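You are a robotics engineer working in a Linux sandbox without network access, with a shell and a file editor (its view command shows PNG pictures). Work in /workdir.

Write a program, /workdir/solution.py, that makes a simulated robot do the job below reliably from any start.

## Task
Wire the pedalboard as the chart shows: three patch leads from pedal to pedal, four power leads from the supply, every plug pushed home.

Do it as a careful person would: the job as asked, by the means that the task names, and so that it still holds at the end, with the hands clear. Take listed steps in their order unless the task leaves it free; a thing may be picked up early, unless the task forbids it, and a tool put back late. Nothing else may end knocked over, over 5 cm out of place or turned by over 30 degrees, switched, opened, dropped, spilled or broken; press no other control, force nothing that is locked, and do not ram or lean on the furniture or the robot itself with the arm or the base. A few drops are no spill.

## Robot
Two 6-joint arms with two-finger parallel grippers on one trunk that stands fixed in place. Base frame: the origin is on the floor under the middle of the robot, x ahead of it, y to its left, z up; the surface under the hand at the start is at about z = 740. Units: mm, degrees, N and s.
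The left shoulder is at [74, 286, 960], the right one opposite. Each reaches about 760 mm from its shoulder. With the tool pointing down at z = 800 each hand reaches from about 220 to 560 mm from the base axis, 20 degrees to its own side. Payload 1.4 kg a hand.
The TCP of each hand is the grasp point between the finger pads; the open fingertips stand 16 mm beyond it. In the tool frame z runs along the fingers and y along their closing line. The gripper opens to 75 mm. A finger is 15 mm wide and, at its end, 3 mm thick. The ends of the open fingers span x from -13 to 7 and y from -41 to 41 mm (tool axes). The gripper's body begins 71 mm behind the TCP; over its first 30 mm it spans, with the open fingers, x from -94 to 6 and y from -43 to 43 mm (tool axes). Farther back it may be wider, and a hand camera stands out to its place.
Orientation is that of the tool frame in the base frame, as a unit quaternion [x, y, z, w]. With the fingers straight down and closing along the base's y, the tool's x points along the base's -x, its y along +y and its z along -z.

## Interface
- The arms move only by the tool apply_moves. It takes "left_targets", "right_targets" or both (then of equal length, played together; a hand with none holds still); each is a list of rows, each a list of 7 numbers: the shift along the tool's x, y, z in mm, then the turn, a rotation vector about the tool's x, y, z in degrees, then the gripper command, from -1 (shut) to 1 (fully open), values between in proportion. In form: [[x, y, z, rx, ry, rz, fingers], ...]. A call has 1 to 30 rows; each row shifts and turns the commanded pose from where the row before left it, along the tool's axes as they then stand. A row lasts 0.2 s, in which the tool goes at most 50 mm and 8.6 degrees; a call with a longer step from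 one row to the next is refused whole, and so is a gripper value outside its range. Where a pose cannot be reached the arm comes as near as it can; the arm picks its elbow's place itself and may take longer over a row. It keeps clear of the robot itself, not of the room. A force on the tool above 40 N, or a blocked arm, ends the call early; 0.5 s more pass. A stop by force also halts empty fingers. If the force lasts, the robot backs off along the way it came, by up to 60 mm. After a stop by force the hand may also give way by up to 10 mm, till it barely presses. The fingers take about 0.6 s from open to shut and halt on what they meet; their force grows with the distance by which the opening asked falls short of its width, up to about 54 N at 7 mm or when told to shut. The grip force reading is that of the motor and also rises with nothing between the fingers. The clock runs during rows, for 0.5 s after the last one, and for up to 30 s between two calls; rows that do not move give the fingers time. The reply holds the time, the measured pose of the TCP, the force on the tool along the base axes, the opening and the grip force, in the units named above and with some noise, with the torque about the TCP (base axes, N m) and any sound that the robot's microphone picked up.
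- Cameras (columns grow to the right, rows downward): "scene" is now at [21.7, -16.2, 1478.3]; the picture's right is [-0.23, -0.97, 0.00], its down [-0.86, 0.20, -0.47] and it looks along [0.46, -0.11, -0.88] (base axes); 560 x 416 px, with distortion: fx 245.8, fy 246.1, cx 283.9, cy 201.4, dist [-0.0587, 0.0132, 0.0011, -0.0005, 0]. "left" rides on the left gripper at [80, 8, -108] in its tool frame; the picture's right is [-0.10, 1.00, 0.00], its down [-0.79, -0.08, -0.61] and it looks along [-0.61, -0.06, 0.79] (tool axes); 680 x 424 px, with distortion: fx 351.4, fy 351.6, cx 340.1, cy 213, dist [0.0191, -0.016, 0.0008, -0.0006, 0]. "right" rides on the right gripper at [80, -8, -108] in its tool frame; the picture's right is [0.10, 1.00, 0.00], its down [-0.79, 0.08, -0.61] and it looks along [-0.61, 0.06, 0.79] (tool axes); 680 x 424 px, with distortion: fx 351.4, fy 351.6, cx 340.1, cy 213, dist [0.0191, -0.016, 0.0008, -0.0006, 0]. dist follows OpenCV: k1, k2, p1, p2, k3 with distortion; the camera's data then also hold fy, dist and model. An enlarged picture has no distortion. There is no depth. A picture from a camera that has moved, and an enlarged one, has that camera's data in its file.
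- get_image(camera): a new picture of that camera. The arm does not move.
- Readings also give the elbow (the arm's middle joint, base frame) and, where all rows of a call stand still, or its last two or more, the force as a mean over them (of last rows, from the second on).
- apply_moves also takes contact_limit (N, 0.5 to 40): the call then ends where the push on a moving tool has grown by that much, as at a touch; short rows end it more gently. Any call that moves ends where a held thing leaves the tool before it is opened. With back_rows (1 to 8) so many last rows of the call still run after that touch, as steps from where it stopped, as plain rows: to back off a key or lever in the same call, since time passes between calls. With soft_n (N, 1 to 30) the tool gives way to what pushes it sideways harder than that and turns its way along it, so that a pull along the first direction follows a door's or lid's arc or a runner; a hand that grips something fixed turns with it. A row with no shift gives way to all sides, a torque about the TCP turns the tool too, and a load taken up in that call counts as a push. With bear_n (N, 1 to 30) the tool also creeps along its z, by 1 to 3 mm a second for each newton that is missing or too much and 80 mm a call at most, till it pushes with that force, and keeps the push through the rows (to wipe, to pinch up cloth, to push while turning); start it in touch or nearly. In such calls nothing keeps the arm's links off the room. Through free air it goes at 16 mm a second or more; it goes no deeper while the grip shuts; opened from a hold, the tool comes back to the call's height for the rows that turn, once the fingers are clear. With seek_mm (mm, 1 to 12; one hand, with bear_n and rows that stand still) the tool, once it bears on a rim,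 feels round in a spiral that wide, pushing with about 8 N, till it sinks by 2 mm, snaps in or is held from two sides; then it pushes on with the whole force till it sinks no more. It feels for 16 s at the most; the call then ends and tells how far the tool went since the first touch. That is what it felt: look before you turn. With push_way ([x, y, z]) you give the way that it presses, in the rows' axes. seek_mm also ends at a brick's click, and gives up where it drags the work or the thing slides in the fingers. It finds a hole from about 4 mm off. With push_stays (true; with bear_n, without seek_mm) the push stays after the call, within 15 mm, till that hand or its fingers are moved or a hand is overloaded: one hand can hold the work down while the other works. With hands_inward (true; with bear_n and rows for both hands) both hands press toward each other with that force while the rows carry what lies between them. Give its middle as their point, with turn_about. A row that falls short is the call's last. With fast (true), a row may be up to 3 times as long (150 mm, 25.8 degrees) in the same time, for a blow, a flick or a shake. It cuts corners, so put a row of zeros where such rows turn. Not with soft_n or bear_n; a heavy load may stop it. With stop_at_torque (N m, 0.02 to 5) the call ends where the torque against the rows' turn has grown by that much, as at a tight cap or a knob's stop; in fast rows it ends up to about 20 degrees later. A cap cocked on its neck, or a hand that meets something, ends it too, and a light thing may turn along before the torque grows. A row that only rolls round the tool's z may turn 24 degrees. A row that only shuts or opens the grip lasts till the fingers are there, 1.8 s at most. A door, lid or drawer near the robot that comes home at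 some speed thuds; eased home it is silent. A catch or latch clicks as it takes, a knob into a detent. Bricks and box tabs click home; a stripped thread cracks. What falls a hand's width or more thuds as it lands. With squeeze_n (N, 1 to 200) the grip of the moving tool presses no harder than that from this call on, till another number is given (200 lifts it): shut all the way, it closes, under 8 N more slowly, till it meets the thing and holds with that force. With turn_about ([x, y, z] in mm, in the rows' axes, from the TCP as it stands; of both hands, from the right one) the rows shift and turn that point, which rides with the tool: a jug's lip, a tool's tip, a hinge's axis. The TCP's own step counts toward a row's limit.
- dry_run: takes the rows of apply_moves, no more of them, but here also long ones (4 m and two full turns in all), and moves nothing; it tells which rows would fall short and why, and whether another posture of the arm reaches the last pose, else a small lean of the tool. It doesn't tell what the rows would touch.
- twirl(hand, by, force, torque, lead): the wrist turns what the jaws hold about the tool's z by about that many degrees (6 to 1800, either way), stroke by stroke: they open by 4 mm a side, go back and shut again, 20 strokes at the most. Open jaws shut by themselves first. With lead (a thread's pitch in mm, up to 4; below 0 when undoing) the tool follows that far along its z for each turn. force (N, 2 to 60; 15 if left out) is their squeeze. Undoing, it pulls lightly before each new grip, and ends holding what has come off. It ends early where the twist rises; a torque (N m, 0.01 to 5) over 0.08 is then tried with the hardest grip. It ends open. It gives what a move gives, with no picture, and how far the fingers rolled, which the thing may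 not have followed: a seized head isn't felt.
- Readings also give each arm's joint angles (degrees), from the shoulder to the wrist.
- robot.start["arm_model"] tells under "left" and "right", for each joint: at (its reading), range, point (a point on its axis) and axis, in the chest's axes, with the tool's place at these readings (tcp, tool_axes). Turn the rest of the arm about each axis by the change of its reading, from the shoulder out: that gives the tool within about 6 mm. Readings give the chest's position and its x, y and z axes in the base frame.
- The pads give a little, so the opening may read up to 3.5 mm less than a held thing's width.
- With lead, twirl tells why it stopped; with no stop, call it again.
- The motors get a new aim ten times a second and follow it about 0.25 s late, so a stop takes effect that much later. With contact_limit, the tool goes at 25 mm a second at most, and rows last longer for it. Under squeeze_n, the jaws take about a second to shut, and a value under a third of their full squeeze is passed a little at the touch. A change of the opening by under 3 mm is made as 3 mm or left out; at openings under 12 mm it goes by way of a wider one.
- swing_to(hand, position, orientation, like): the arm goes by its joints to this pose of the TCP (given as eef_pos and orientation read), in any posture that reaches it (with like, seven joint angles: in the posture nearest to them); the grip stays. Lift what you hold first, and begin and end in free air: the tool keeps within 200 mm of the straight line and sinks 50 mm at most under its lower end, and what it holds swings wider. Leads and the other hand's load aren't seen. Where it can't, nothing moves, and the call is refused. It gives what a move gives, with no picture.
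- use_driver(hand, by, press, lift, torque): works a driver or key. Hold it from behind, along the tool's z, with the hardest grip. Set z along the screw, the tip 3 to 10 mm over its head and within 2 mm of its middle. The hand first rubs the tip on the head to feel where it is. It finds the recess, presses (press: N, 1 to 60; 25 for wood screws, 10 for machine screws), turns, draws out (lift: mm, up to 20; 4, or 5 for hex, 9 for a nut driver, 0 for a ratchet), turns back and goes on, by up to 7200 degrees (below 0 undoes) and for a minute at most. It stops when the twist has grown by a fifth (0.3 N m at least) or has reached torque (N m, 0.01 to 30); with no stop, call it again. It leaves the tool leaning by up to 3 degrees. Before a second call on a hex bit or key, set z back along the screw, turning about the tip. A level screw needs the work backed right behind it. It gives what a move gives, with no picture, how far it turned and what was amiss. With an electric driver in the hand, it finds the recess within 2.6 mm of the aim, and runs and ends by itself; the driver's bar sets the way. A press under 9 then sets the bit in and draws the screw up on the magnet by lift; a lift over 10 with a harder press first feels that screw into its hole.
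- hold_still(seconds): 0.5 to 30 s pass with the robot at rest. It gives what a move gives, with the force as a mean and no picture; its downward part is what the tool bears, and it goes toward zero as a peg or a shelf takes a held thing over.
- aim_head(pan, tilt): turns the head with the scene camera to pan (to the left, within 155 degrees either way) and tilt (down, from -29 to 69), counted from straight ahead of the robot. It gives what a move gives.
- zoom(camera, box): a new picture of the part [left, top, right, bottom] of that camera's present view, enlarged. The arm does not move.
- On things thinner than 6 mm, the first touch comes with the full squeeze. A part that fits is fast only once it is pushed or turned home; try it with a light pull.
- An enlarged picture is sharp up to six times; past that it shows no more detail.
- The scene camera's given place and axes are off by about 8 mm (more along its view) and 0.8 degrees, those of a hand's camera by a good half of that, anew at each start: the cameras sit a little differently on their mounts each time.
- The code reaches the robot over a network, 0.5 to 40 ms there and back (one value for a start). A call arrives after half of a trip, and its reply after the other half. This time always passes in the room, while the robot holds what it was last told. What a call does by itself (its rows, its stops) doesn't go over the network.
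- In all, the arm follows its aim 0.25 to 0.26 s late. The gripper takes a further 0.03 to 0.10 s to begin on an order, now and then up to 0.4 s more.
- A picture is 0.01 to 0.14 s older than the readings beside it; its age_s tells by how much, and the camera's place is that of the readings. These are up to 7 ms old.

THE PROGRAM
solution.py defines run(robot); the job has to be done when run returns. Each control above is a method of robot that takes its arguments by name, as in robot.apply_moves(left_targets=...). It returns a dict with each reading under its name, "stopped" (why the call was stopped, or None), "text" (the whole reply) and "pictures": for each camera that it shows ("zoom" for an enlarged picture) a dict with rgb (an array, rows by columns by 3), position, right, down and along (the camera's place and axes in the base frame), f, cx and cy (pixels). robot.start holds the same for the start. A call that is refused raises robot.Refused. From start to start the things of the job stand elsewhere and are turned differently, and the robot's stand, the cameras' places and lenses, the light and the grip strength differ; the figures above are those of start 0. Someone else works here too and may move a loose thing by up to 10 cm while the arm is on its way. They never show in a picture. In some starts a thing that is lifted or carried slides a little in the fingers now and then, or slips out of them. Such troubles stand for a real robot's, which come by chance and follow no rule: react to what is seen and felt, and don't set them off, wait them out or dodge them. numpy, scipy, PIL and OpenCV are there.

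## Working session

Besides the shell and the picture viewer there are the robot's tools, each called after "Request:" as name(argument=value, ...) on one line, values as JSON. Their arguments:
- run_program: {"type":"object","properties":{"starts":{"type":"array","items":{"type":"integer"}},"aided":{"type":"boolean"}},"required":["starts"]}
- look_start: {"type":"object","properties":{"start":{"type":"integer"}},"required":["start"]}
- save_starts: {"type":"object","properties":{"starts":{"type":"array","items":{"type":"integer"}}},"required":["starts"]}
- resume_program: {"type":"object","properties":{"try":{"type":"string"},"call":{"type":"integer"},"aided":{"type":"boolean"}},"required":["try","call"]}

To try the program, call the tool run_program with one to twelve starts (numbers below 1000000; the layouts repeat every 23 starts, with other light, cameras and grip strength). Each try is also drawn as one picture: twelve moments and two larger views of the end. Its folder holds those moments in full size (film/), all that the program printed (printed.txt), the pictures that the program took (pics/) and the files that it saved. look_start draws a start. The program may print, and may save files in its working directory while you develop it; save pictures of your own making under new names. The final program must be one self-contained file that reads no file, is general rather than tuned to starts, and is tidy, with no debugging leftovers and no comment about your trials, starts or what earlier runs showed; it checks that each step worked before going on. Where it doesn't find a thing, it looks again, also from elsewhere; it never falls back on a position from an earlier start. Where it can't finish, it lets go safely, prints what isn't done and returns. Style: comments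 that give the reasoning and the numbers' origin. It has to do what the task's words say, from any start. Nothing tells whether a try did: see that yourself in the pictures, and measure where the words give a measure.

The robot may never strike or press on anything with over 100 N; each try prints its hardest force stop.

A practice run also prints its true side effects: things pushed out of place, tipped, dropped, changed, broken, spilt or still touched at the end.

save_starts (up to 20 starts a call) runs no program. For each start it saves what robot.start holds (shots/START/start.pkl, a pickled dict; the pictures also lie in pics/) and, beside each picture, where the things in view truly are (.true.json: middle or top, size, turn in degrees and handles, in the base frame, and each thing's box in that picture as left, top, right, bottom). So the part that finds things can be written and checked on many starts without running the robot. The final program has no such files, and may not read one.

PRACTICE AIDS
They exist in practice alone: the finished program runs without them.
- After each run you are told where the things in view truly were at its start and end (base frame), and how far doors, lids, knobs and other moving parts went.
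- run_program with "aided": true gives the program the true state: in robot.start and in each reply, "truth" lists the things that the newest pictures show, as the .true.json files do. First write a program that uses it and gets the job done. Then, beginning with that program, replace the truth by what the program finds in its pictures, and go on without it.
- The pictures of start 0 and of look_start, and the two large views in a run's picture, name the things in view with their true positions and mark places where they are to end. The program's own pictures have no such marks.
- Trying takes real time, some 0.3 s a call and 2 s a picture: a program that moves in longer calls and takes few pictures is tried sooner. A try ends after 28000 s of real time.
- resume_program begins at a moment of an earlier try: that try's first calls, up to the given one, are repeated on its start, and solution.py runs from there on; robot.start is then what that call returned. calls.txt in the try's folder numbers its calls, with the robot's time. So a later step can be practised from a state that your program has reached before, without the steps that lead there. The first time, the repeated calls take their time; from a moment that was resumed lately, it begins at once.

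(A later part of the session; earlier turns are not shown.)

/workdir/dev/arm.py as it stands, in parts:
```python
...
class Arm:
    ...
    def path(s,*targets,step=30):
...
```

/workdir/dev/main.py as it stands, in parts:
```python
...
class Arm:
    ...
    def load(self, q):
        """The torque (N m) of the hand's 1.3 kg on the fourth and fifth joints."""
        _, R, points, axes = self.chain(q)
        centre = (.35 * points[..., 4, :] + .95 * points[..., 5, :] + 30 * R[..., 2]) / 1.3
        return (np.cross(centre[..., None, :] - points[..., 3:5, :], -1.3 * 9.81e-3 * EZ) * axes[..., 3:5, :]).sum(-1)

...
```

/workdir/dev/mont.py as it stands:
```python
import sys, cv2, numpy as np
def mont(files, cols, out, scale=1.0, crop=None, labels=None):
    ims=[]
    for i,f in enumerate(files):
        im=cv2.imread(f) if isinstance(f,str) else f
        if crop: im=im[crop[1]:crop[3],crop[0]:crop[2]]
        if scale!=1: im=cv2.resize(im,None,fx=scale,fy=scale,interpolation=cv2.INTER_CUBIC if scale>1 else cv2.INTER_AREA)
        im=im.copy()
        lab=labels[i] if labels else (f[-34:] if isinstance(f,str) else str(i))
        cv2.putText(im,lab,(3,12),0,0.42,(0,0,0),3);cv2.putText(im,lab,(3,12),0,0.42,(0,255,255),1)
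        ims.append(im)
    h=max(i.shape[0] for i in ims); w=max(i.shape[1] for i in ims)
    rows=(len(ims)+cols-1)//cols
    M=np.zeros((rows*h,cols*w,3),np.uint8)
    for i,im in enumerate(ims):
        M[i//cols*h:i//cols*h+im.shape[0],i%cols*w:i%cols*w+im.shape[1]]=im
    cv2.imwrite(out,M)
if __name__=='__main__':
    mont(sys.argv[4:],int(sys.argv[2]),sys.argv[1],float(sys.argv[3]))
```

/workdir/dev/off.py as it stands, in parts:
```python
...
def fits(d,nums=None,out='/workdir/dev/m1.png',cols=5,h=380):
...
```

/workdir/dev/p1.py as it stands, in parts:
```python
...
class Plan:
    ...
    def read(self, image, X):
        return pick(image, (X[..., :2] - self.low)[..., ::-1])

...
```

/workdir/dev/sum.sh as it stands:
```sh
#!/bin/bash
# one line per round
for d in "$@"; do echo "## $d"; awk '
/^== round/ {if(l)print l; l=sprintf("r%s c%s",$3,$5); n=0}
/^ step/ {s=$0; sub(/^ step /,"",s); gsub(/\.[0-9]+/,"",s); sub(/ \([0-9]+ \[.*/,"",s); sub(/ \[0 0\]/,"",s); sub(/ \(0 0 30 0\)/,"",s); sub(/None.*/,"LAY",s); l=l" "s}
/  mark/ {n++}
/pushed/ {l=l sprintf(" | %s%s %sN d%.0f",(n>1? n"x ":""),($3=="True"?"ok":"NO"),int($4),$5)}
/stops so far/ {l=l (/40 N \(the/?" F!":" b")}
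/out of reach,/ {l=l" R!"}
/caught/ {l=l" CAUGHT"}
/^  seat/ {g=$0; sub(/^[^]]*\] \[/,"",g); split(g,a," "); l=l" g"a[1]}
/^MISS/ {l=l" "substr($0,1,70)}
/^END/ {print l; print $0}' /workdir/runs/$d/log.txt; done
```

View /workdir/dev/m1.png

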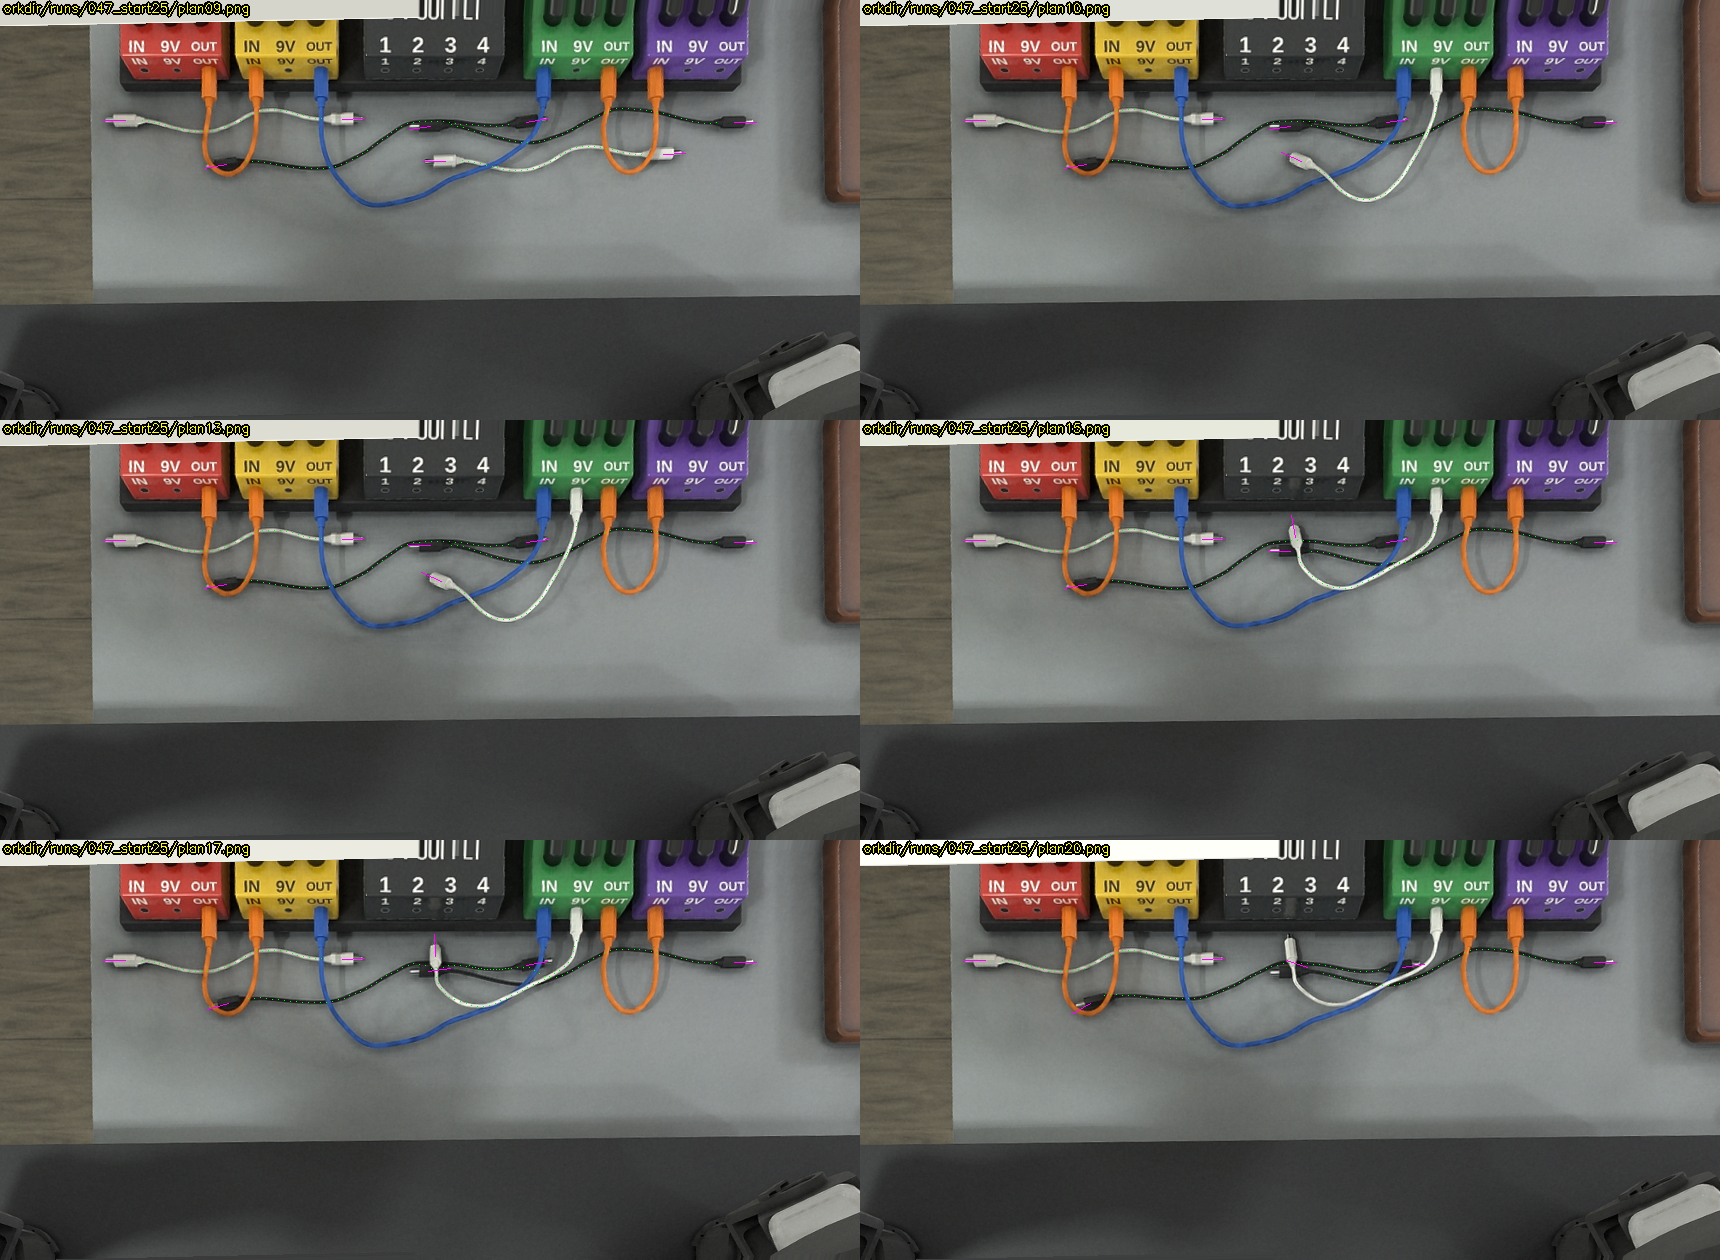

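```bash
cd /workdir/dev; cat > t10.py <<'E'
from off import *
d='047_start25'
ims=[];labs=[]
for f in sorted(glob.glob(f'/workdir/runs/{d}/d*_hover.pkl')):
    n=int(os.path.basename(f)[1:4])
    if 38<n<66:
        rgb=pickle.load(open(f,'rb'))[0]; ims.append(cv2.resize(rgb[::-1,::-1,::-1],None,fx=2.5,fy=2.5)); labs.append(str(n))
mont(ims,6,'m2.png',labels=labs)
fits(d,list(range(39,75)),cols=6,h=300)
a,b=cv2.imread('m2.png'),cv2.imread('m1.png'); w=max(a.shape[1],b.shape[1])
cv2.imwrite('m1.png',np.vstack([np.pad(x,((0,0),(0,w-x.shape[1]),(0,0))) for x in (a,b)]))
E
python t10.py
```

```text
(no output)
```

View /workdir/dev/m1.png

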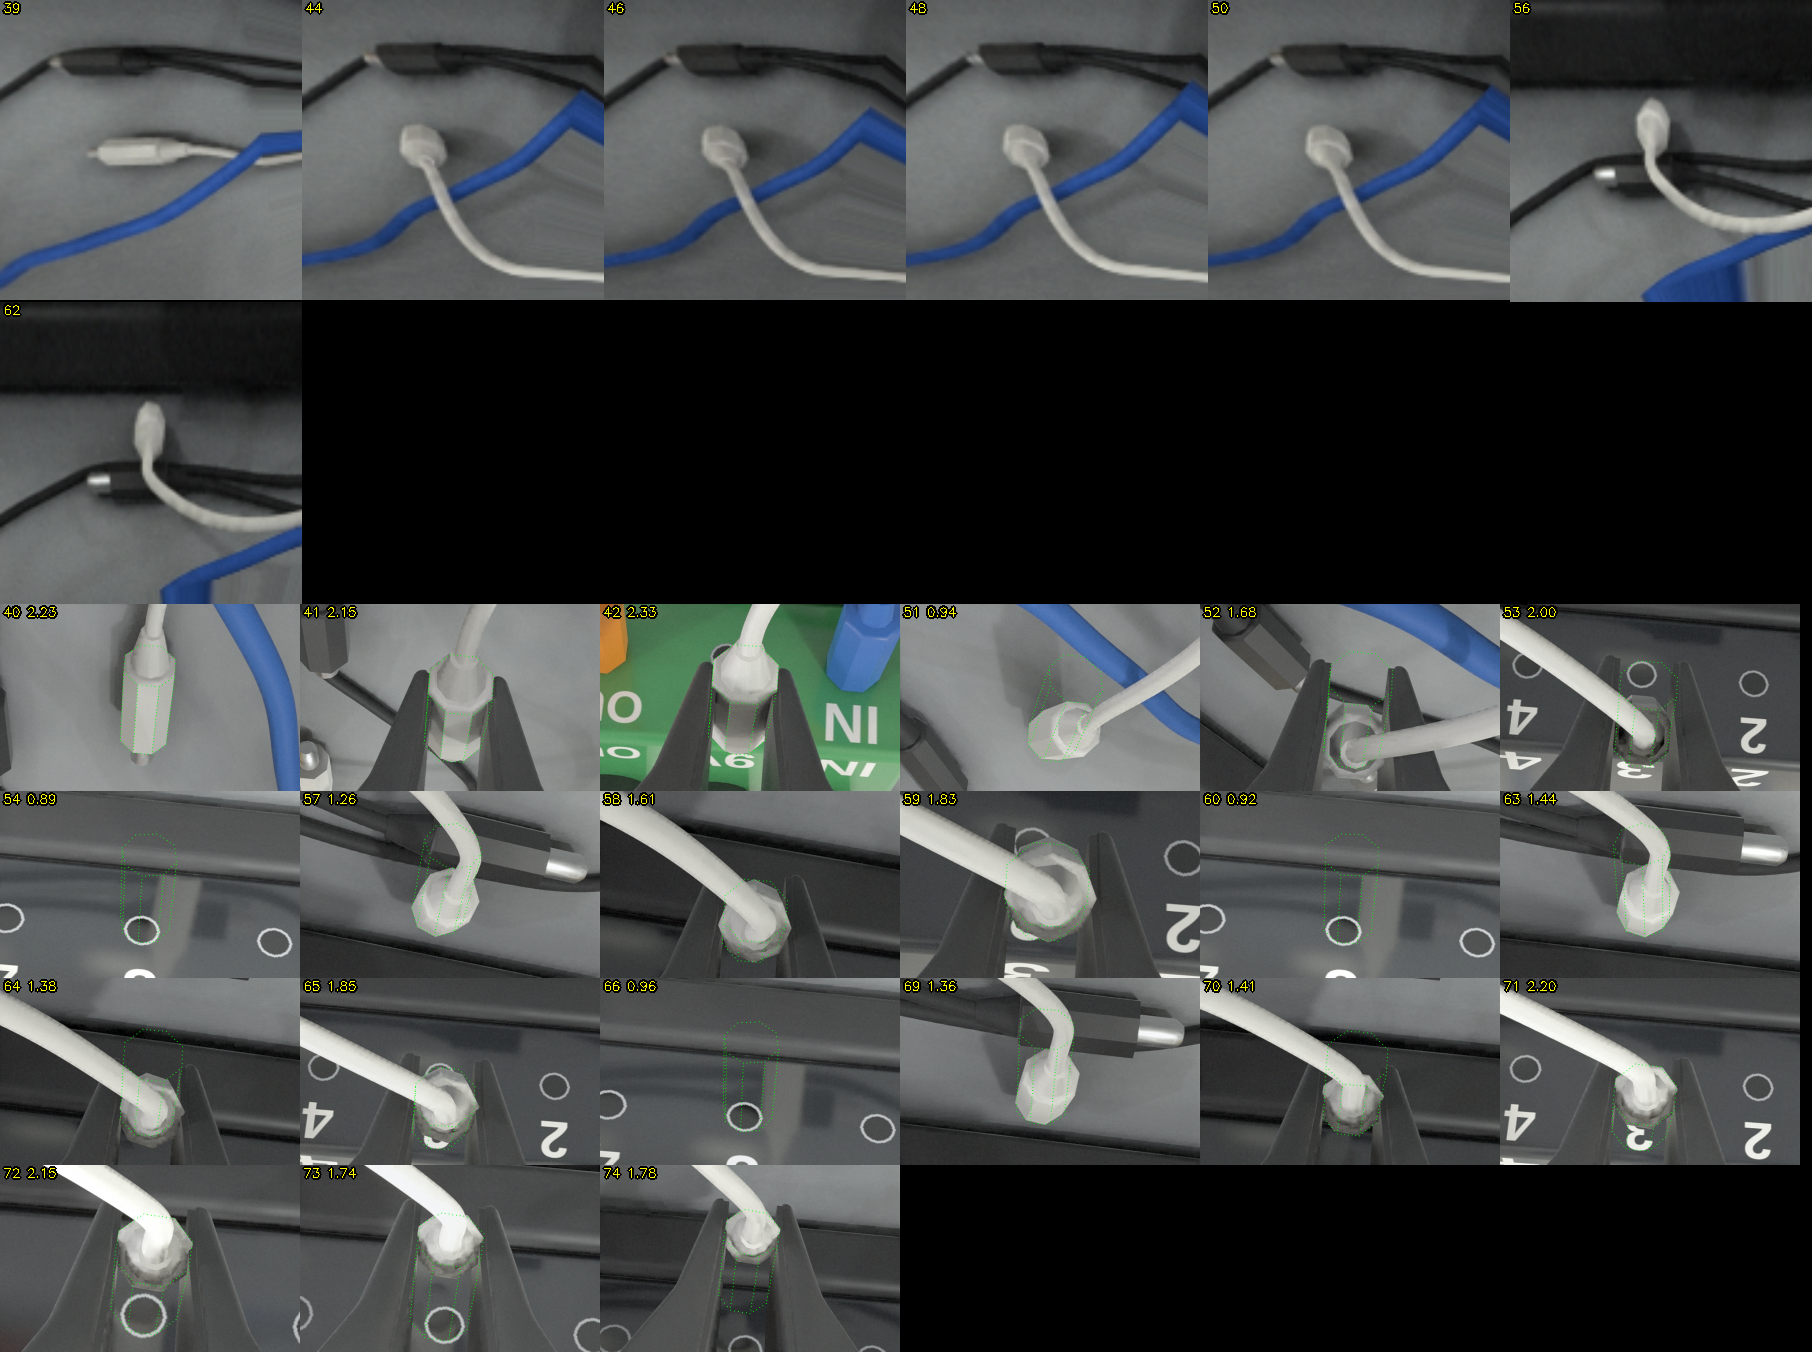

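```bash
cd /workdir/dev; cat > fc.py <<'E'
import re,sys,glob
num=lambda s:[float(x) for x in re.findall(r'-?\d+\.?\d*',s)]
for d in sorted(sum([glob.glob(f'/workdir/runs/{a}_start*') for a in sys.argv[2:]],[])):
    R=open(d+'/log.txt').read().split('== round ')[1:]
    for i,b in enumerate(R):
        m=re.search(r'^ step \S+ (\w+) \[(.*?)\] (\S+) (\w+) \((.*?)\) \[.*?\] (\w+ \w+) \((\d+) \[(.*?)\] \[(.*?)\] (\S+)\)',b,re.M)
        if not m or m[1] not in sys.argv[1] or 'MISS' in b: continue
        for j in (1,2):
            if i+j>=len(R): continue
            a=re.search(r'^ lead %s %s (\d+) \((.*)\)'%(m[1],m[6]),R[i+j],re.M)
            if a:
                h=re.search(r'hover .* z (\S+) \[(.*?)\] (\S+)',R[i+j]); st=re.search(r'^ step (\S+).*',R[i+j],re.M)
                print(d[-12:].ljust(12),'r%-2d'%(i+1),m[1],m[6].ljust(9),'from',[round(x) for x in num(m[2])],round(float(m[3])),'w',m[7],[round(x) for x in num(m[8])],'fc',[round(x) for x in num(m[9])],round(float(m[10])),'is',[round(x) for x in num(a[2])[:3]],'|',*( [h[1],num(h[2])[1],h[3]] if h else ['--']),'LAY' if st and 'None' in st[0] else ''); break
E
python fc.py white,black 042 046 047 | sort -k3,5 | cut -c1-150
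```

```text
/047_start45 r8  black DRIVE 9V  from [-123, 178] 101 w 10 [-130, 116] fc [-197, 87] -95 is [-187, 144, -87] | -0.65 0.6 2.70 
/047_start30 r9  black REVERB 9V from [-67, -251] -73 w 10 [-130, -116] fc [-197, -87] 95 is [-190, -144, 75] | -0.40 -0.2 2.07 
/047_start35 r8  black REVERB 9V from [-52, 0] 91 w 3 [-80, -74] fc [-141, -45] 77 is [-89, -49, 69] | 3.69 2.1 0.89 
s/042_start0 r8  black REVERB 9V from [-124, -111] -92 w 10 [-130, -116] fc [-197, -87] 95 is [-174, -126, 60] | -0.86 -1.2 2.40 
s/042_start1 r9  black REVERB 9V from [-91, -249] -96 w 10 [-130, -116] fc [-197, -87] 95 is [-184, -137, 69] | -1.26 -0.5 2.23 
s/046_start3 r9  black REVERB 9V from [-99, 32] 97 w 7 [-105, -74] fc [-171, -45] 92 is [-107, -15, 66] | 8.91 -2.0 2.54 
/047_start25 r9  white DELAY 9V  from [-71, -15] 90 w 2 [-80, -52] fc [-148, -22] 101 is [-72, -11, 66] | -- 
/047_start29 r8  white DELAY 9V  from [-174, -93] 83 w 5 [-105, -80] fc [-179, -53] 120 is [-186, -73, 116] | 0.92 0.2 2.18 
/047_start33 r8  white DELAY 9V  from [-135, -116] 97 w 4 [-105, -109] fc [-179, -81] 120 is [-190, -105, 115] | 1.18 1.4 2.37 
/047_start43 r8  white DELAY 9V  from [-141, -72] 80 w 4 [-105, -109] fc [-179, -81] 120 is [-191, -88, 120] | 1.34 0.7 1.93 
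s/046_start5 r9  white DELAY 9V  from [-147, -153] 115 w 4 [-105, -109] fc [-179, -81] 120 is [-186, -115, 112] | -0.45 0.1 2.25 
/047_start27 r8  white PHASE 9V  from [-163, 51] -122 w 4 [-105, 109] fc [-179, 81] -120 is [-168, 122, -82] | 0.01 0.5 2.17 
/046_start11 r12 black DRIVE 9V  from [-81, 346] 77 w 10 [-130, 116] fc [-197, 87] -95 is [-209, 117, -88] | -0.22 0.1 2.41 
/047_start27 r14 black DRIVE 9V  from [-151, 287] 92 w 10 [-130, 116] fc [-197, 87] -95 is [-196, 159, -68] | -1.19 0.2 2.46 
/047_start29 r13 black DRIVE 9V  from [-114, 278] 82 w 10 [-130, 116] fc [-197, 87] -95 is [-214, 111, -93] | -1.09 -0.1 2.65 
/047_start30 r22 black DRIVE 9V  from [-60, 164] 85 w 10 [-130, 116] fc [-197, 87] -95 is [-200, 106, -81] | -1.20 -0.3 2.28 
/047_start33 r15 black DRIVE 9V  from [-154, 281] 88 w 10 [-130, 116] fc [-197, 87] -95 is [-227, 120, -104] | -1.40 -1.5 2.58 
/047_start34 r14 black DRIVE 9V  from [-81, 346] 77 w 10 [-130, 116] fc [-197, 87] -95 is [-207, 111, -88] | -0.72 -0.0 2.13 
/047_start36 r10 black DRIVE 9V  from [-32, -68] -74 w 7 [-105, 74] fc [-171, 45] -92 is [] | -- LAY
/047_start39 r25 black DRIVE 9V  from [-99, 22] -80 w 7 [-105, 74] fc [-171, 45] -92 is [] | -- LAY
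/047_start43 r14 black DRIVE 9V  from [-149, 302] 87 w 10 [-130, 116] fc [-197, 87] -95 is [-210, 134, -83] | -0.77 0.1 2.57 
s/042_start0 r13 black DRIVE 9V  from [-170, 62] -98 w 10 [-130, 116] fc [-197, 87] -95 is [-194, 101, -80] | -0.99 0.3 1.97 
s/042_start1 r14 black DRIVE 9V  from [-71, 319] 81 w 10 [-130, 116] fc [-197, 87] -95 is [-198, 134, -86] | -1.23 -0.2 1.61 
s/046_start3 r13 black DRIVE 9V  from [-244, 306] 97 w 10 [-130, 116] fc [-197, 87] -95 is [-231, 123, -96] | -1.00 -0.3 2.72 
s/046_start5 r17 black DRIVE 9V  from [-168, 173] 107 w 10 [-130, 116] fc [-197, 87] -95 is [-228, 116, -105] | -0.51 -1.4 2.26 
/047_start33 r13 black REVERB 9V from [-39, -308] -86 w 10 [-130, -116] fc [-197, -87] 95 is [-192, -147, 71] | -0.42 -0.5 2.47 
/047_start36 r24 black REVERB 9V from [-64, 67] 102 w 3 [-80, -74] fc [-141, -45] 77 is [] | -- LAY
/047_start39 r18 black REVERB 9V from [-55, 69] 85 w 7 [-105, -74] fc [-171, -45] 92 is [-117, -25, 73] | -1.78 -1.7 2.59 
/047_start43 r20 black REVERB 9V from [-111, -63] 106 w 10 [-130, -116] fc [-197, -87] 95 is [-170, -142, 15] | -0.76 -0.0 1.91 
/047_start45 r12 black REVERB 9V from [-49, -318] -80 w 10 [-130, -116] fc [-197, -87] 95 is [-194, -143, 72] | -0.60 -0.5 2.34 
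s/046_start5 r15 black REVERB 9V from [-93, -336] -89 w 10 [-130, -116] fc [-197, -87] 95 is [-196, -150, 70] | -0.72 -1.8 2.29 
/047_start25 r24 black supply 1  from [-69, 168] 100 w 2 [-80, 171] fc [-136, 199] 61 is [-144, 139, 47] | -0.31 0.1 2.21 LAY
/047_start35 r14 black supply 1  from [-92, 188] 114 w 7 [-105, 214] fc [-171, 243] 92 is [-123, 167, 39] | -5.63 -1.6 0.76 
/046_start11 r10 black supply 4  from [-133, -216] -100 w 10 [-130, -171] fc [-197, -201] -95 is [-199, -197, -85] | -0.92 -1.6 2.76 
/047_start25 r20 black supply 4  from [-33, -305] -88 w 3 [-80, -214] fc [-141, -243] -77 is [-136, -217, -61] | -0.51 0.3 2.28 
/047_start27 r10 black supply 4  from [-95, -231] -89 w 3 [-80, -214] fc [-141, -243] -77 is [-133, -215, -60] | -2.10 -1.7 2.73 
/047_start29 r15 black supply 4  from [-82, -344] -84 w 3 [-80, -214] fc [-141, -243] -77 is [-135, -213, -66] | -0.75 0.5 2.27 
/047_start34 r10 black supply 4  from [-133, -216] -101 w 10 [-130, -171] fc [-197, -201] -95 is [-199, -198, -85] | -1.35 -1.7 2.58 
/046_start11 r14 white DELAY 9V  from [-185, -244] -103 w 11 [-130, -24] fc [-176, -19] 124 is [-187, -49, 123] | 0.98 4.6 2.05 
/047_start27 r12 white DELAY 9V  from [-152, -311] -108 w 4 [-105, -109] fc [-179, -81] 120 is [-186, -134, 116] | 2.70 19.9 1.95 
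/047_start30 r25 white DELAY 9V  from [-174, -71] 131 w 8 [-130, -109] fc [-210, -87] 146 is [-202, -105, 133] | 0.85 0.7 2.20 
/047_start34 r12 white DELAY 9V  from [-186, -243] -104 w 3 [-80, -24] fc [-152, 5] 113 is [-164, -40, 102] | 0.94 4.0 2.28 
/047_start35 r20 white DELAY 9V  from [-82, -319] -86 w 4 [-105, -109] fc [-179, -81] 120 is [-176, -110, 97] | 0.03 0.3 1.79 
/047_start36 r22 white DELAY 9V  from [-110, -303] -92 w 4 [-105, -109] fc [-179, -81] 120 is [-187, -114, 111] | 0.14 0.2 2.30 
/047_start39 r20 white DELAY 9V  from [-130, -325] -92 w 4 [-105, -109] fc [-179, -81] 120 is [-182, -137, 108] | 0.86 8.3 2.38 
/047_start45 r10 white DELAY 9V  from [-135, -114] 90 w 4 [-105, -109] fc [-179, -81] 120 is [-189, -103, 115] | -0.33 0.3 2.44 
s/042_start0 r11 white DELAY 9V  from [-60, 30] -96 w 7 [-105, -24] fc [-166, -8] 119 is [-112, 12, 86] | 2.18 15.2 2.06 
s/042_start1 r12 white DELAY 9V  from [-135, -61] 89 w 5 [-105, -80] fc [-179, -53] 120 is [-180, -68, 111] | 1.81 7.1 2.23 
s/046_start3 r11 white DELAY 9V  from [-74, -272] -74 w 4 [-105, -109] fc [-179, -81] 120 is [-162, -137, 93] | 0.17 0.3 2.41 
/047_start25 r22 white PHASE 9V  from [-31, 305] 89 w 3 [-80, 24] fc [-152, -5] -113 is [-158, 12, -109] | 3.87 -2.9 1.74 
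/047_start29 r10 white PHASE 9V  from [-26, 294] 83 w 4 [-105, 109] fc [-179, 81] -120 is [-174, 140, 111] | -0.18 1.3 2.59 LAY
/047_start30 r11 white PHASE 9V  from [-113, 269] 91 w 5 [-105, 80] fc [-179, 53] -120 is [-161, 120, -78] | -- 
/047_start33 r10 white PHASE 9V  from [-106, 271] 81 w 4 [-105, 109] fc [-179, 81] -120 is [-161, 135, 53] | 4.51 24.8 2.27 LAY
/047_start34 r16 white PHASE 9V  from [47, 361] 61 w 4 [-105, 109] fc [-179, 81] -120 is [-184, 160, 113] | 0.90 -0.1 2.46 LAY
/047_start36 r19 white PHASE 9V  from [-64, 303] 95 w 5 [-105, 80] fc [-179, 53] -120 is [-171, 123, 118] | 3.25 -0.4 1.48 LAY
/047_start39 r22 white PHASE 9V  from [-30, 316] 77 w 4 [-105, 109] fc [-179, 81] -120 is [-184, 151, 115] | 0.09 0.3 2.41 LAY
/047_start43 r10 white PHASE 9V  from [-69, 302] 84 w 4 [-105, 109] fc [-179, 81] -120 is [] | -- LAY
/047_start45 r14 white PHASE 9V  from [-138, 195] -107 w 4 [-105, 109] fc [-179, 81] -120 is [] | -- LAY
s/042_start1 r16 white PHASE 9V  from [-24, 333] 76 w 4 [-105, 109] fc [-179, 81] -120 is [-182, 169, 110] | 0.13 0.2 2.20 LAY
s/046_start3 r15 white PHASE 9V  from [-141, 119] -88 w 2 [-80, 52] fc [-148, 22] -101 is [-166, 58, -86] | -0.00 0.6 2.14 
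s/046_start5 r11 white PHASE 9V  from [-98, 299] 95 w 5 [-105, 80] fc [-179, 53] -120 is [-156, 114, 42] | 6.92 5.8 1.75 LAY
/047_start35 r12 white supply 2  from [-78, 292] 89 w 2 [-80, 100] fc [-148, 130] 101 is [-147, 119, 87] | 0.17 0.6 1.85 
s/042_start0 r16 white supply 2  from [-91, -291] -93 w 4 [-105, 43] fc [-179, 71] 120 is [-159, 1, 94] | 0.59 0.6 2.31 
```

```bash
cd /workdir/dev; ./sum.sh 047_start34 047_start27 047_start29 047_start33 047_start36 047_start39 047_start43 047_start45 | grep -v '^r[0-9]* c[0-9]* [0-9]* [^|]*| ok [0-9]*N d[0-9]*$' | cut -c1-170
```

```text
## 047_start34
r2 c73 6 orange [-175 278] 144 left (180 0 30 0) LAY
r5 c186 2 blue [-213 137] 108 right PHASE OUT  | NO 12N d25
r6 c225 g-9.9 | ok 15N d31
r8 c297 6 orange [-194 -160] 171 right (180 0 30 0) LAY
r17 c676 21 white [-183 160] 113 right (180 0 20 0) LAY
r18 c700 46 white [-137 -7] -122 left [-15 -26] LAY
r19 c721 35 white [-114 -24] -116 left [-34 -20] LAY
r20 c740 49 white [-139 -16] -128 left [-20 0] LAY
r21 c760 37 white [-114 -26] -115 left [-40 0] LAY
r22 c780 54 white [-139 -15] -123 left [-20 0] LAY
r23 c800 15 white [-86 -16] -91 right (8 0 30 0) [0 30] supply 2  CAUGHT CAUGHT CAUGHT MISS its cable has caught on something
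r25 c860 g0.2 g0.4 g-0.1 g-0.3 g-0.5 g-0.6 g-0.5 g-0.1 g0.1 g-0.4 g-0.0 g-0.7 g-0.2 g-0.3
r26 c884
END calls 884 t 1317.00 real 2405.35 cpu 89.78
## 047_start27
r4 c154 5 orange [-184 -163] 150 left (180 0 30 0) LAY
r16 c654 g-0.2 g-0.1 g-0.4 g-0.1 g-0.1 g-0.5 g0.2 g0.0 g0.0 g-0.0 g-0.8 g-0.9 g-0.7 g-0.9
r17 c678
END calls 678 t 1002.10 real 1843.61 cpu 59.61
## 047_start29
r4 c153 6 orange [-187 -160] 153 left (180 0 30 0) LAY
r9 c343 0 white [-186 -73] 115 right supply 3  | 3x ok 13N d7
r11 c454 6 white [-174 139] 110 left (180 0 30 0) LAY
r17 c693 g-0.4 g-0.4 g-0.8 g-0.3 g-0.4 g-0.7 g-0.6 g-0.3 g-0.3 g-1.6 g-0.0 g-0.1 g-0.7 g-0.4
r18 c717
END calls 717 t 1056.30 real 1909.40 cpu 62.96
## 047_start33
r2 c75 12 orange [-192 -195] 169 right (180 0 0 0) LAY
r3 c95 0 orange [-161 -130] 126 right DELAY OUT  | 2x ok 15N d29
r11 c453 8 white [-160 135] 52 left (180 0 30 0) LAY
r17 c706 g-0.2 g-0.1 g-0.6 g0.6 g0.2 g0.2 g0.3 g-0.9 g0.9 g0.2 g0.2 g-0.3 g-0.7 g0.0
r18 c730
END calls 730 t 1079.60 real 1957.17 cpu 66.28
## 047_start36
r2 c67 3 orange [-183 -216] -153 left (0 0 30 2) REVERB IN  | NO 10N d24
r3 c107 g-8.9 | ok 13N d31
r5 c173 3 blue [-208 -123] -104 left (0 0 30 2) DELAY IN  | NO 12N d23
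r6 c212 g-9.8 | ok 18N d32
r8 c276 7 orange [-185 218] 158 left (180 0 0 0) LAY
r11 c393 11 black [-119 42] -88 left TUG 90 LAY
r12 c410 9 black [-122 46] -71 left [26 -15] supply 1  MISS it no longer lies where it was seen
r13 c420 13 black [-122 46] -71 left [26 -15] supply 1  MISS it no longer lies where it was seen
r14 c427 10 black [-146 42] -106 left TUG 90 LAY CAUGHT CAUGHT MISS its cable has caught on something
r15 c442 12 black [-140 29] -89 left TUG 90 LAY
r16 c458 16 black [-130 12] -92 left TUG 105 [0 10] LAY
r17 c476 18 black [-98 9] -70 left TUG 45 [20 0] LAY
r20 c581 5 white [-171 122] 117 left (180 0 30 0) LAY
r25 c789 14 black [-51 -35] 88 right TUG 45 (0 0 20 0) [17 10] LAY MISS its cable no longer lies where it was seen
r26 c799 16 black [-21 -47] 52 right TUG 105 [-20 0] LAY
r27 c818 11 black [-195 -84] -139 left (180 0 0 0) LAY
r29 c881 g-0.1 g-0.3 g-1.1 g-0.8 g-1.5 g-0.6 g-0.6 g-0.4 g-0.3 g-0.5 g-0.5 g-0.5 g-0.7 g-0.5
r30 c905
END calls 905 t 1388.70 real 2536.72 cpu 90.20
## 047_start39
r2 c76 8 orange [-192 237] 170 left (180 0 -20 0) LAY
r7 c270 16 blue [-222 106] 87 left TUG 81 (180 -25 30 0) LAY
r8 c288 19 blue [-237 87] 98 left TUG 81 (180 -25 20 0) LAY
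r9 c306 21 blue [-245 87] 104 right TUG 96 (0 -25 30 0) LAY
r10 c324 23 blue [-251 83] 107 right TUG 96 (0 -25 30 0) LAY
r11 c342 25 blue [-244 86] 102 right TUG 96 (0 -25 30 0) LAY
r12 c360 27 blue [-255 81] 110 right TUG 96 (0 -25 30 0) LAY
r13 c378 29 blue [-247 83] 104 right TUG 96 (0 -25 30 0) LAY
r14 c396 11 blue [-228 7] 108 right (0 -25 30 0) PHASE OUT  MISS the fingers closed at 0.0 mm, not on the plug alone
r15 c412 17 blue [-296 52] 135 right TUG 126 (180 0 -20 0) LAY
r16 c432 4 blue [-180 141] 98 right (-8 0 30 0) PHASE OUT  | NO 12N d24
r17 c470 g-7.6 | ok 15N d31
r23 c710 7 white [-184 151] 115 left (180 0 0 0) LAY
r26 c821 12 black [-107 39] -91 left TUG 90 [-8 5] LAY
r27 c842 13 black [-116 23] -88 left TUG 105 LAY
r29 c894 g-0.1 g0.0 g-0.4 g-0.6 g-0.3 g-0.3 g0.1 g-0.5 g-0.5 g-0.7 g-0.8 g-0.9 g-0.8 g-0.8
r30 c918
END calls 918 t 1396.70 real 2377.67 cpu 105.75
## 047_start43
r4 c157 5 orange [-186 167] -153 right (180 0 30 0) LAY
r11 c430 11 white [-197 135] 168 left TUG 90 (180 0 30 0) [5 8] LAY MISS its cable no longer lies where it was seen
r12 c440 8 white [-147 135] 91 left (180 0 30 0) LAY
r16 c595 16 black [-56 -146] -89 left (0 25 30 0) [-43 25] supply 4 MISS the fingers closed at 0.0 mm, not on the plug alone
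r17 c615 22 black [-30 -138] -86 left TUG 90 (8 0 20 0) LAY
r18 c634 17 black [-39 -74] 40 right (0 25 30 0) [17 10] REVERB 9V b b b | NO 25N d19
r19 c691 g-2.7 MISS the fingers closed at 0.0 mm, not on the plug alone
r22 c792 g-0.0 g0.1 g-0.3 g-0.3 g-0.6 g-0.7 g-0.8 g-0.3 g-0.3 g-0.4 g0.0 g-0.5 g-0.2 g-0.6
r23 c816
END calls 816 t 1242.00 real 2231.94 cpu 87.13
## 047_start45
r6 c227 6 orange [-184 164] -150 left (180 0 20 0) LAY
r15 c602 15 white [-204 110] -163 left TUG 90 (180 0 30 0) [-20 -34] LAY CAUGHT CAUGHT MISS its cable has caught on something
r16 c620 11 white [-125 177] 70 left (180 0 20 0) [-10 17] LAY
r17 c647 10 white [-197 67] -153 left (180 0 0 0) LAY
r19 c708 g-0.5 g-0.3 g-0.7 g-0.1 g-0.9 g-1.0 g-0.3 g-0.1 g0.1 g-0.1 g-1.0 g-0.5 g-0.4 g-0.5
r20 c732
END calls 732 t 1098.40 real 2020.55 cpu 68.76
```

```bash
cd /workdir/dev; R=/workdir/runs/047_start42; python mont.py m1.png 2 1 $R/plan01.png $R/plan02.png $R/plan03.png $R/plan04.png $R/plan06.png $R/plan07.png $R/plan08.png $R/plan09.png; grep -A3 '^ step' $R/log.txt | grep 'step\|  or' | cut -c1-190;  sed -n '/round 4 /,/round 5 /p' $R/log.txt | grep -v ' lead ' | cut -c1-200
```

```text
 step 9.81 orange [-168.5 214.0] 93.31 right (0.00 15.00 30.00 0.00) [0.0 0.0] REVERB IN (0 [-104.2 -70.0] [-180.8 -142.2] 142.00)
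    or 10.02 orange [-168.5 214.0] 93.31 left (0.00 0.00 30.00 0.00) [0.0 0.0] DRIVE OUT (0 [-104.2 212.7] [-180.8 142.2] -142.00)
    or 10.76 blue [-225.7 125.9] 93.03 left (-16.00 0.00 20.00 0.00) [0.0 0.0] PHASE OUT (0 [-123.2 112.6] [-204.1 -166.1] -106.17)
 step 9.00 orange [-193.7 -197.9] 172.61 left (180.00 0.00 0.00 0.00) [0.0 0.0] None ([-183.7 -147.7 -23.8] -45.00)
    or 9.00 orange [-193.7 -197.9] 172.61 right (180.00 0.00 -20.00 0.00) [0.0 0.0] None ([-180.9 -150.5 -23.8] -45.00)
 step 10.54 orange [-177.7 -147.8] 143.08 right (0.00 0.00 30.00 2.50) [0.0 0.0] DELAY OUT 
    or 21.13 orange [-177.7 -147.8] 143.08 right (0.00 0.00 30.00 0.00) [0.0 0.0] None ([-110.2 -79.0 -23.8] 110.00)
    or 21.87 orange [-177.7 -147.8] 143.08 left (180.00 0.00 20.00 0.00) [0.0 0.0] None ([-115.2 -65.3 -23.8] -70.00)
 step 15.98 orange [-167.9 -315.7] -96.17 left (0.00 0.00 30.00 0.00) [0.0 0.0] None ([-199.0 -291.1 -23.8] -96.17)
    or 15.98 orange [-167.9 -315.7] -96.17 right (180.00 0.00 30.00 0.00) [0.0 0.0] None ([-200.4 -304.0 -23.8] 83.83)
    or 18.05 orange [-145.9 -132.0] 82.24 right (0.00 0.00 30.00 0.00) [0.0 0.0] None ([-201.2 -140.9 -23.8] 82.24)
 step 19.89 orange [-166.2 -315.9] -96.38 right (180.00 0.00 30.00 0.00) [0.0 0.0] None ([-200.4 -304.0 -23.8] 83.62)
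    or 20.96 orange [-145.9 -132.0] 82.73 right (0.00 0.00 30.00 0.00) [0.0 0.0] None ([-201.1 -141.0 -23.8] 82.73)
    or 20.96 orange [-145.9 -132.0] 82.73 left (180.00 0.00 30.00 0.00) [0.0 0.0] None ([-199.5 -128.1 -23.8] -97.27)
 step 11.94 orange [-199.8 -299.8] -98.00 left (0.00 0.00 30.00 0.00) [0.0 0.0] DRIVE OUT (0 [-114.6 41.4] [-180.8 142.2] -142.00)
    or 14.69 orange [-199.8 -299.8] -98.00 left (0.00 0.00 30.00 0.00) [0.0 0.0] PHASE IN (0 [-114.6 12.1] [-180.8 98.2] -142.00)
    or 14.85 orange [-149.5 -122.0] 67.16 left (-8.00 0.00 20.00 2.50) [0.0 0.0] DRIVE OUT (0 [-97.8 100.7] [-180.8 142.2] -142.00)
 step 7.16 orange [-126.8 281.2] 82.79 left (180.00 0.00 20.00 0.00) [0.0 0.0] None ([-180.8 140.5 -23.8] 60.00)
 step 8.01 orange [-169.6 153.2] -145.30 right (180.00 0.00 30.00 0.00) [0.0 0.0] None ([-153.9 98.8 -23.8] 65.00)
    or 8.26 orange [-169.6 153.2] -145.30 left (180.00 0.00 20.00 0.00) [0.0 0.0] None ([-154.5 97.4 -23.8] 65.00)
    or 10.36 orange [-169.6 153.2] -145.30 left (0.00 0.00 -20.00 0.00) [0.0 0.0] None ([-151.1 104.7 -23.8] -115.00)
 step 0.40 orange [-144.1 117.9] -123.89 left (0.00 0.00 20.00 0.00) [0.0 0.0] PHASE IN 
== round 4 call 137 t 217.90 real 459.22
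slid ([0.3 0.1 0.0] 0.01)
   <d017>
 step 15.98 orange [-167.9 -315.7] -96.17 left (0.00 0.00 30.00 0.00) [0.0 0.0] None ([-199.0 -291.1 -23.8] -96.17)
    or 15.98 orange [-167.9 -315.7] -96.17 right (180.00 0.00 30.00 0.00) [0.0 0.0] None ([-200.4 -304.0 -23.8] 83.83)
    or 18.05 orange [-145.9 -132.0] 82.24 right (0.00 0.00 30.00 0.00) [0.0 0.0] None ([-201.2 -140.9 -23.8] 82.24)
  no marks left 0
  near (([-2.2 4.4] -9.12 0.73))
   <d018>
   <d019>
   <d020>
  hover [1.0 -1.2 3.4] [1.0 -1.2 2.4] [10.2 1.3 2.4] z 2.42 [0.1 0.3 -0.7] 2.49
     settle [-0.5 -3.0 -7.4] [-0.1 -0.1 -0.3]
     settle [-0.8 3.5 -0.7] [0.9 0.4 -0.0]
     settle [0.2 1.3 0.3] [0.2 0.1 0.1]
     settle [0.2 1.3 -13.7] [0.2 0.1 0.1]
     settle [1.4 -1.0 -2.2] [-0.1 -0.2 0.2]
  down [0.7 1.5 -2.3] (-1.20 4.40 4.60)
  grip 11.70 [-0.4 -1.1 2.4]
MISS out of the left arm's reach
== round 5 call 154 t 249.80 real 524.18
```

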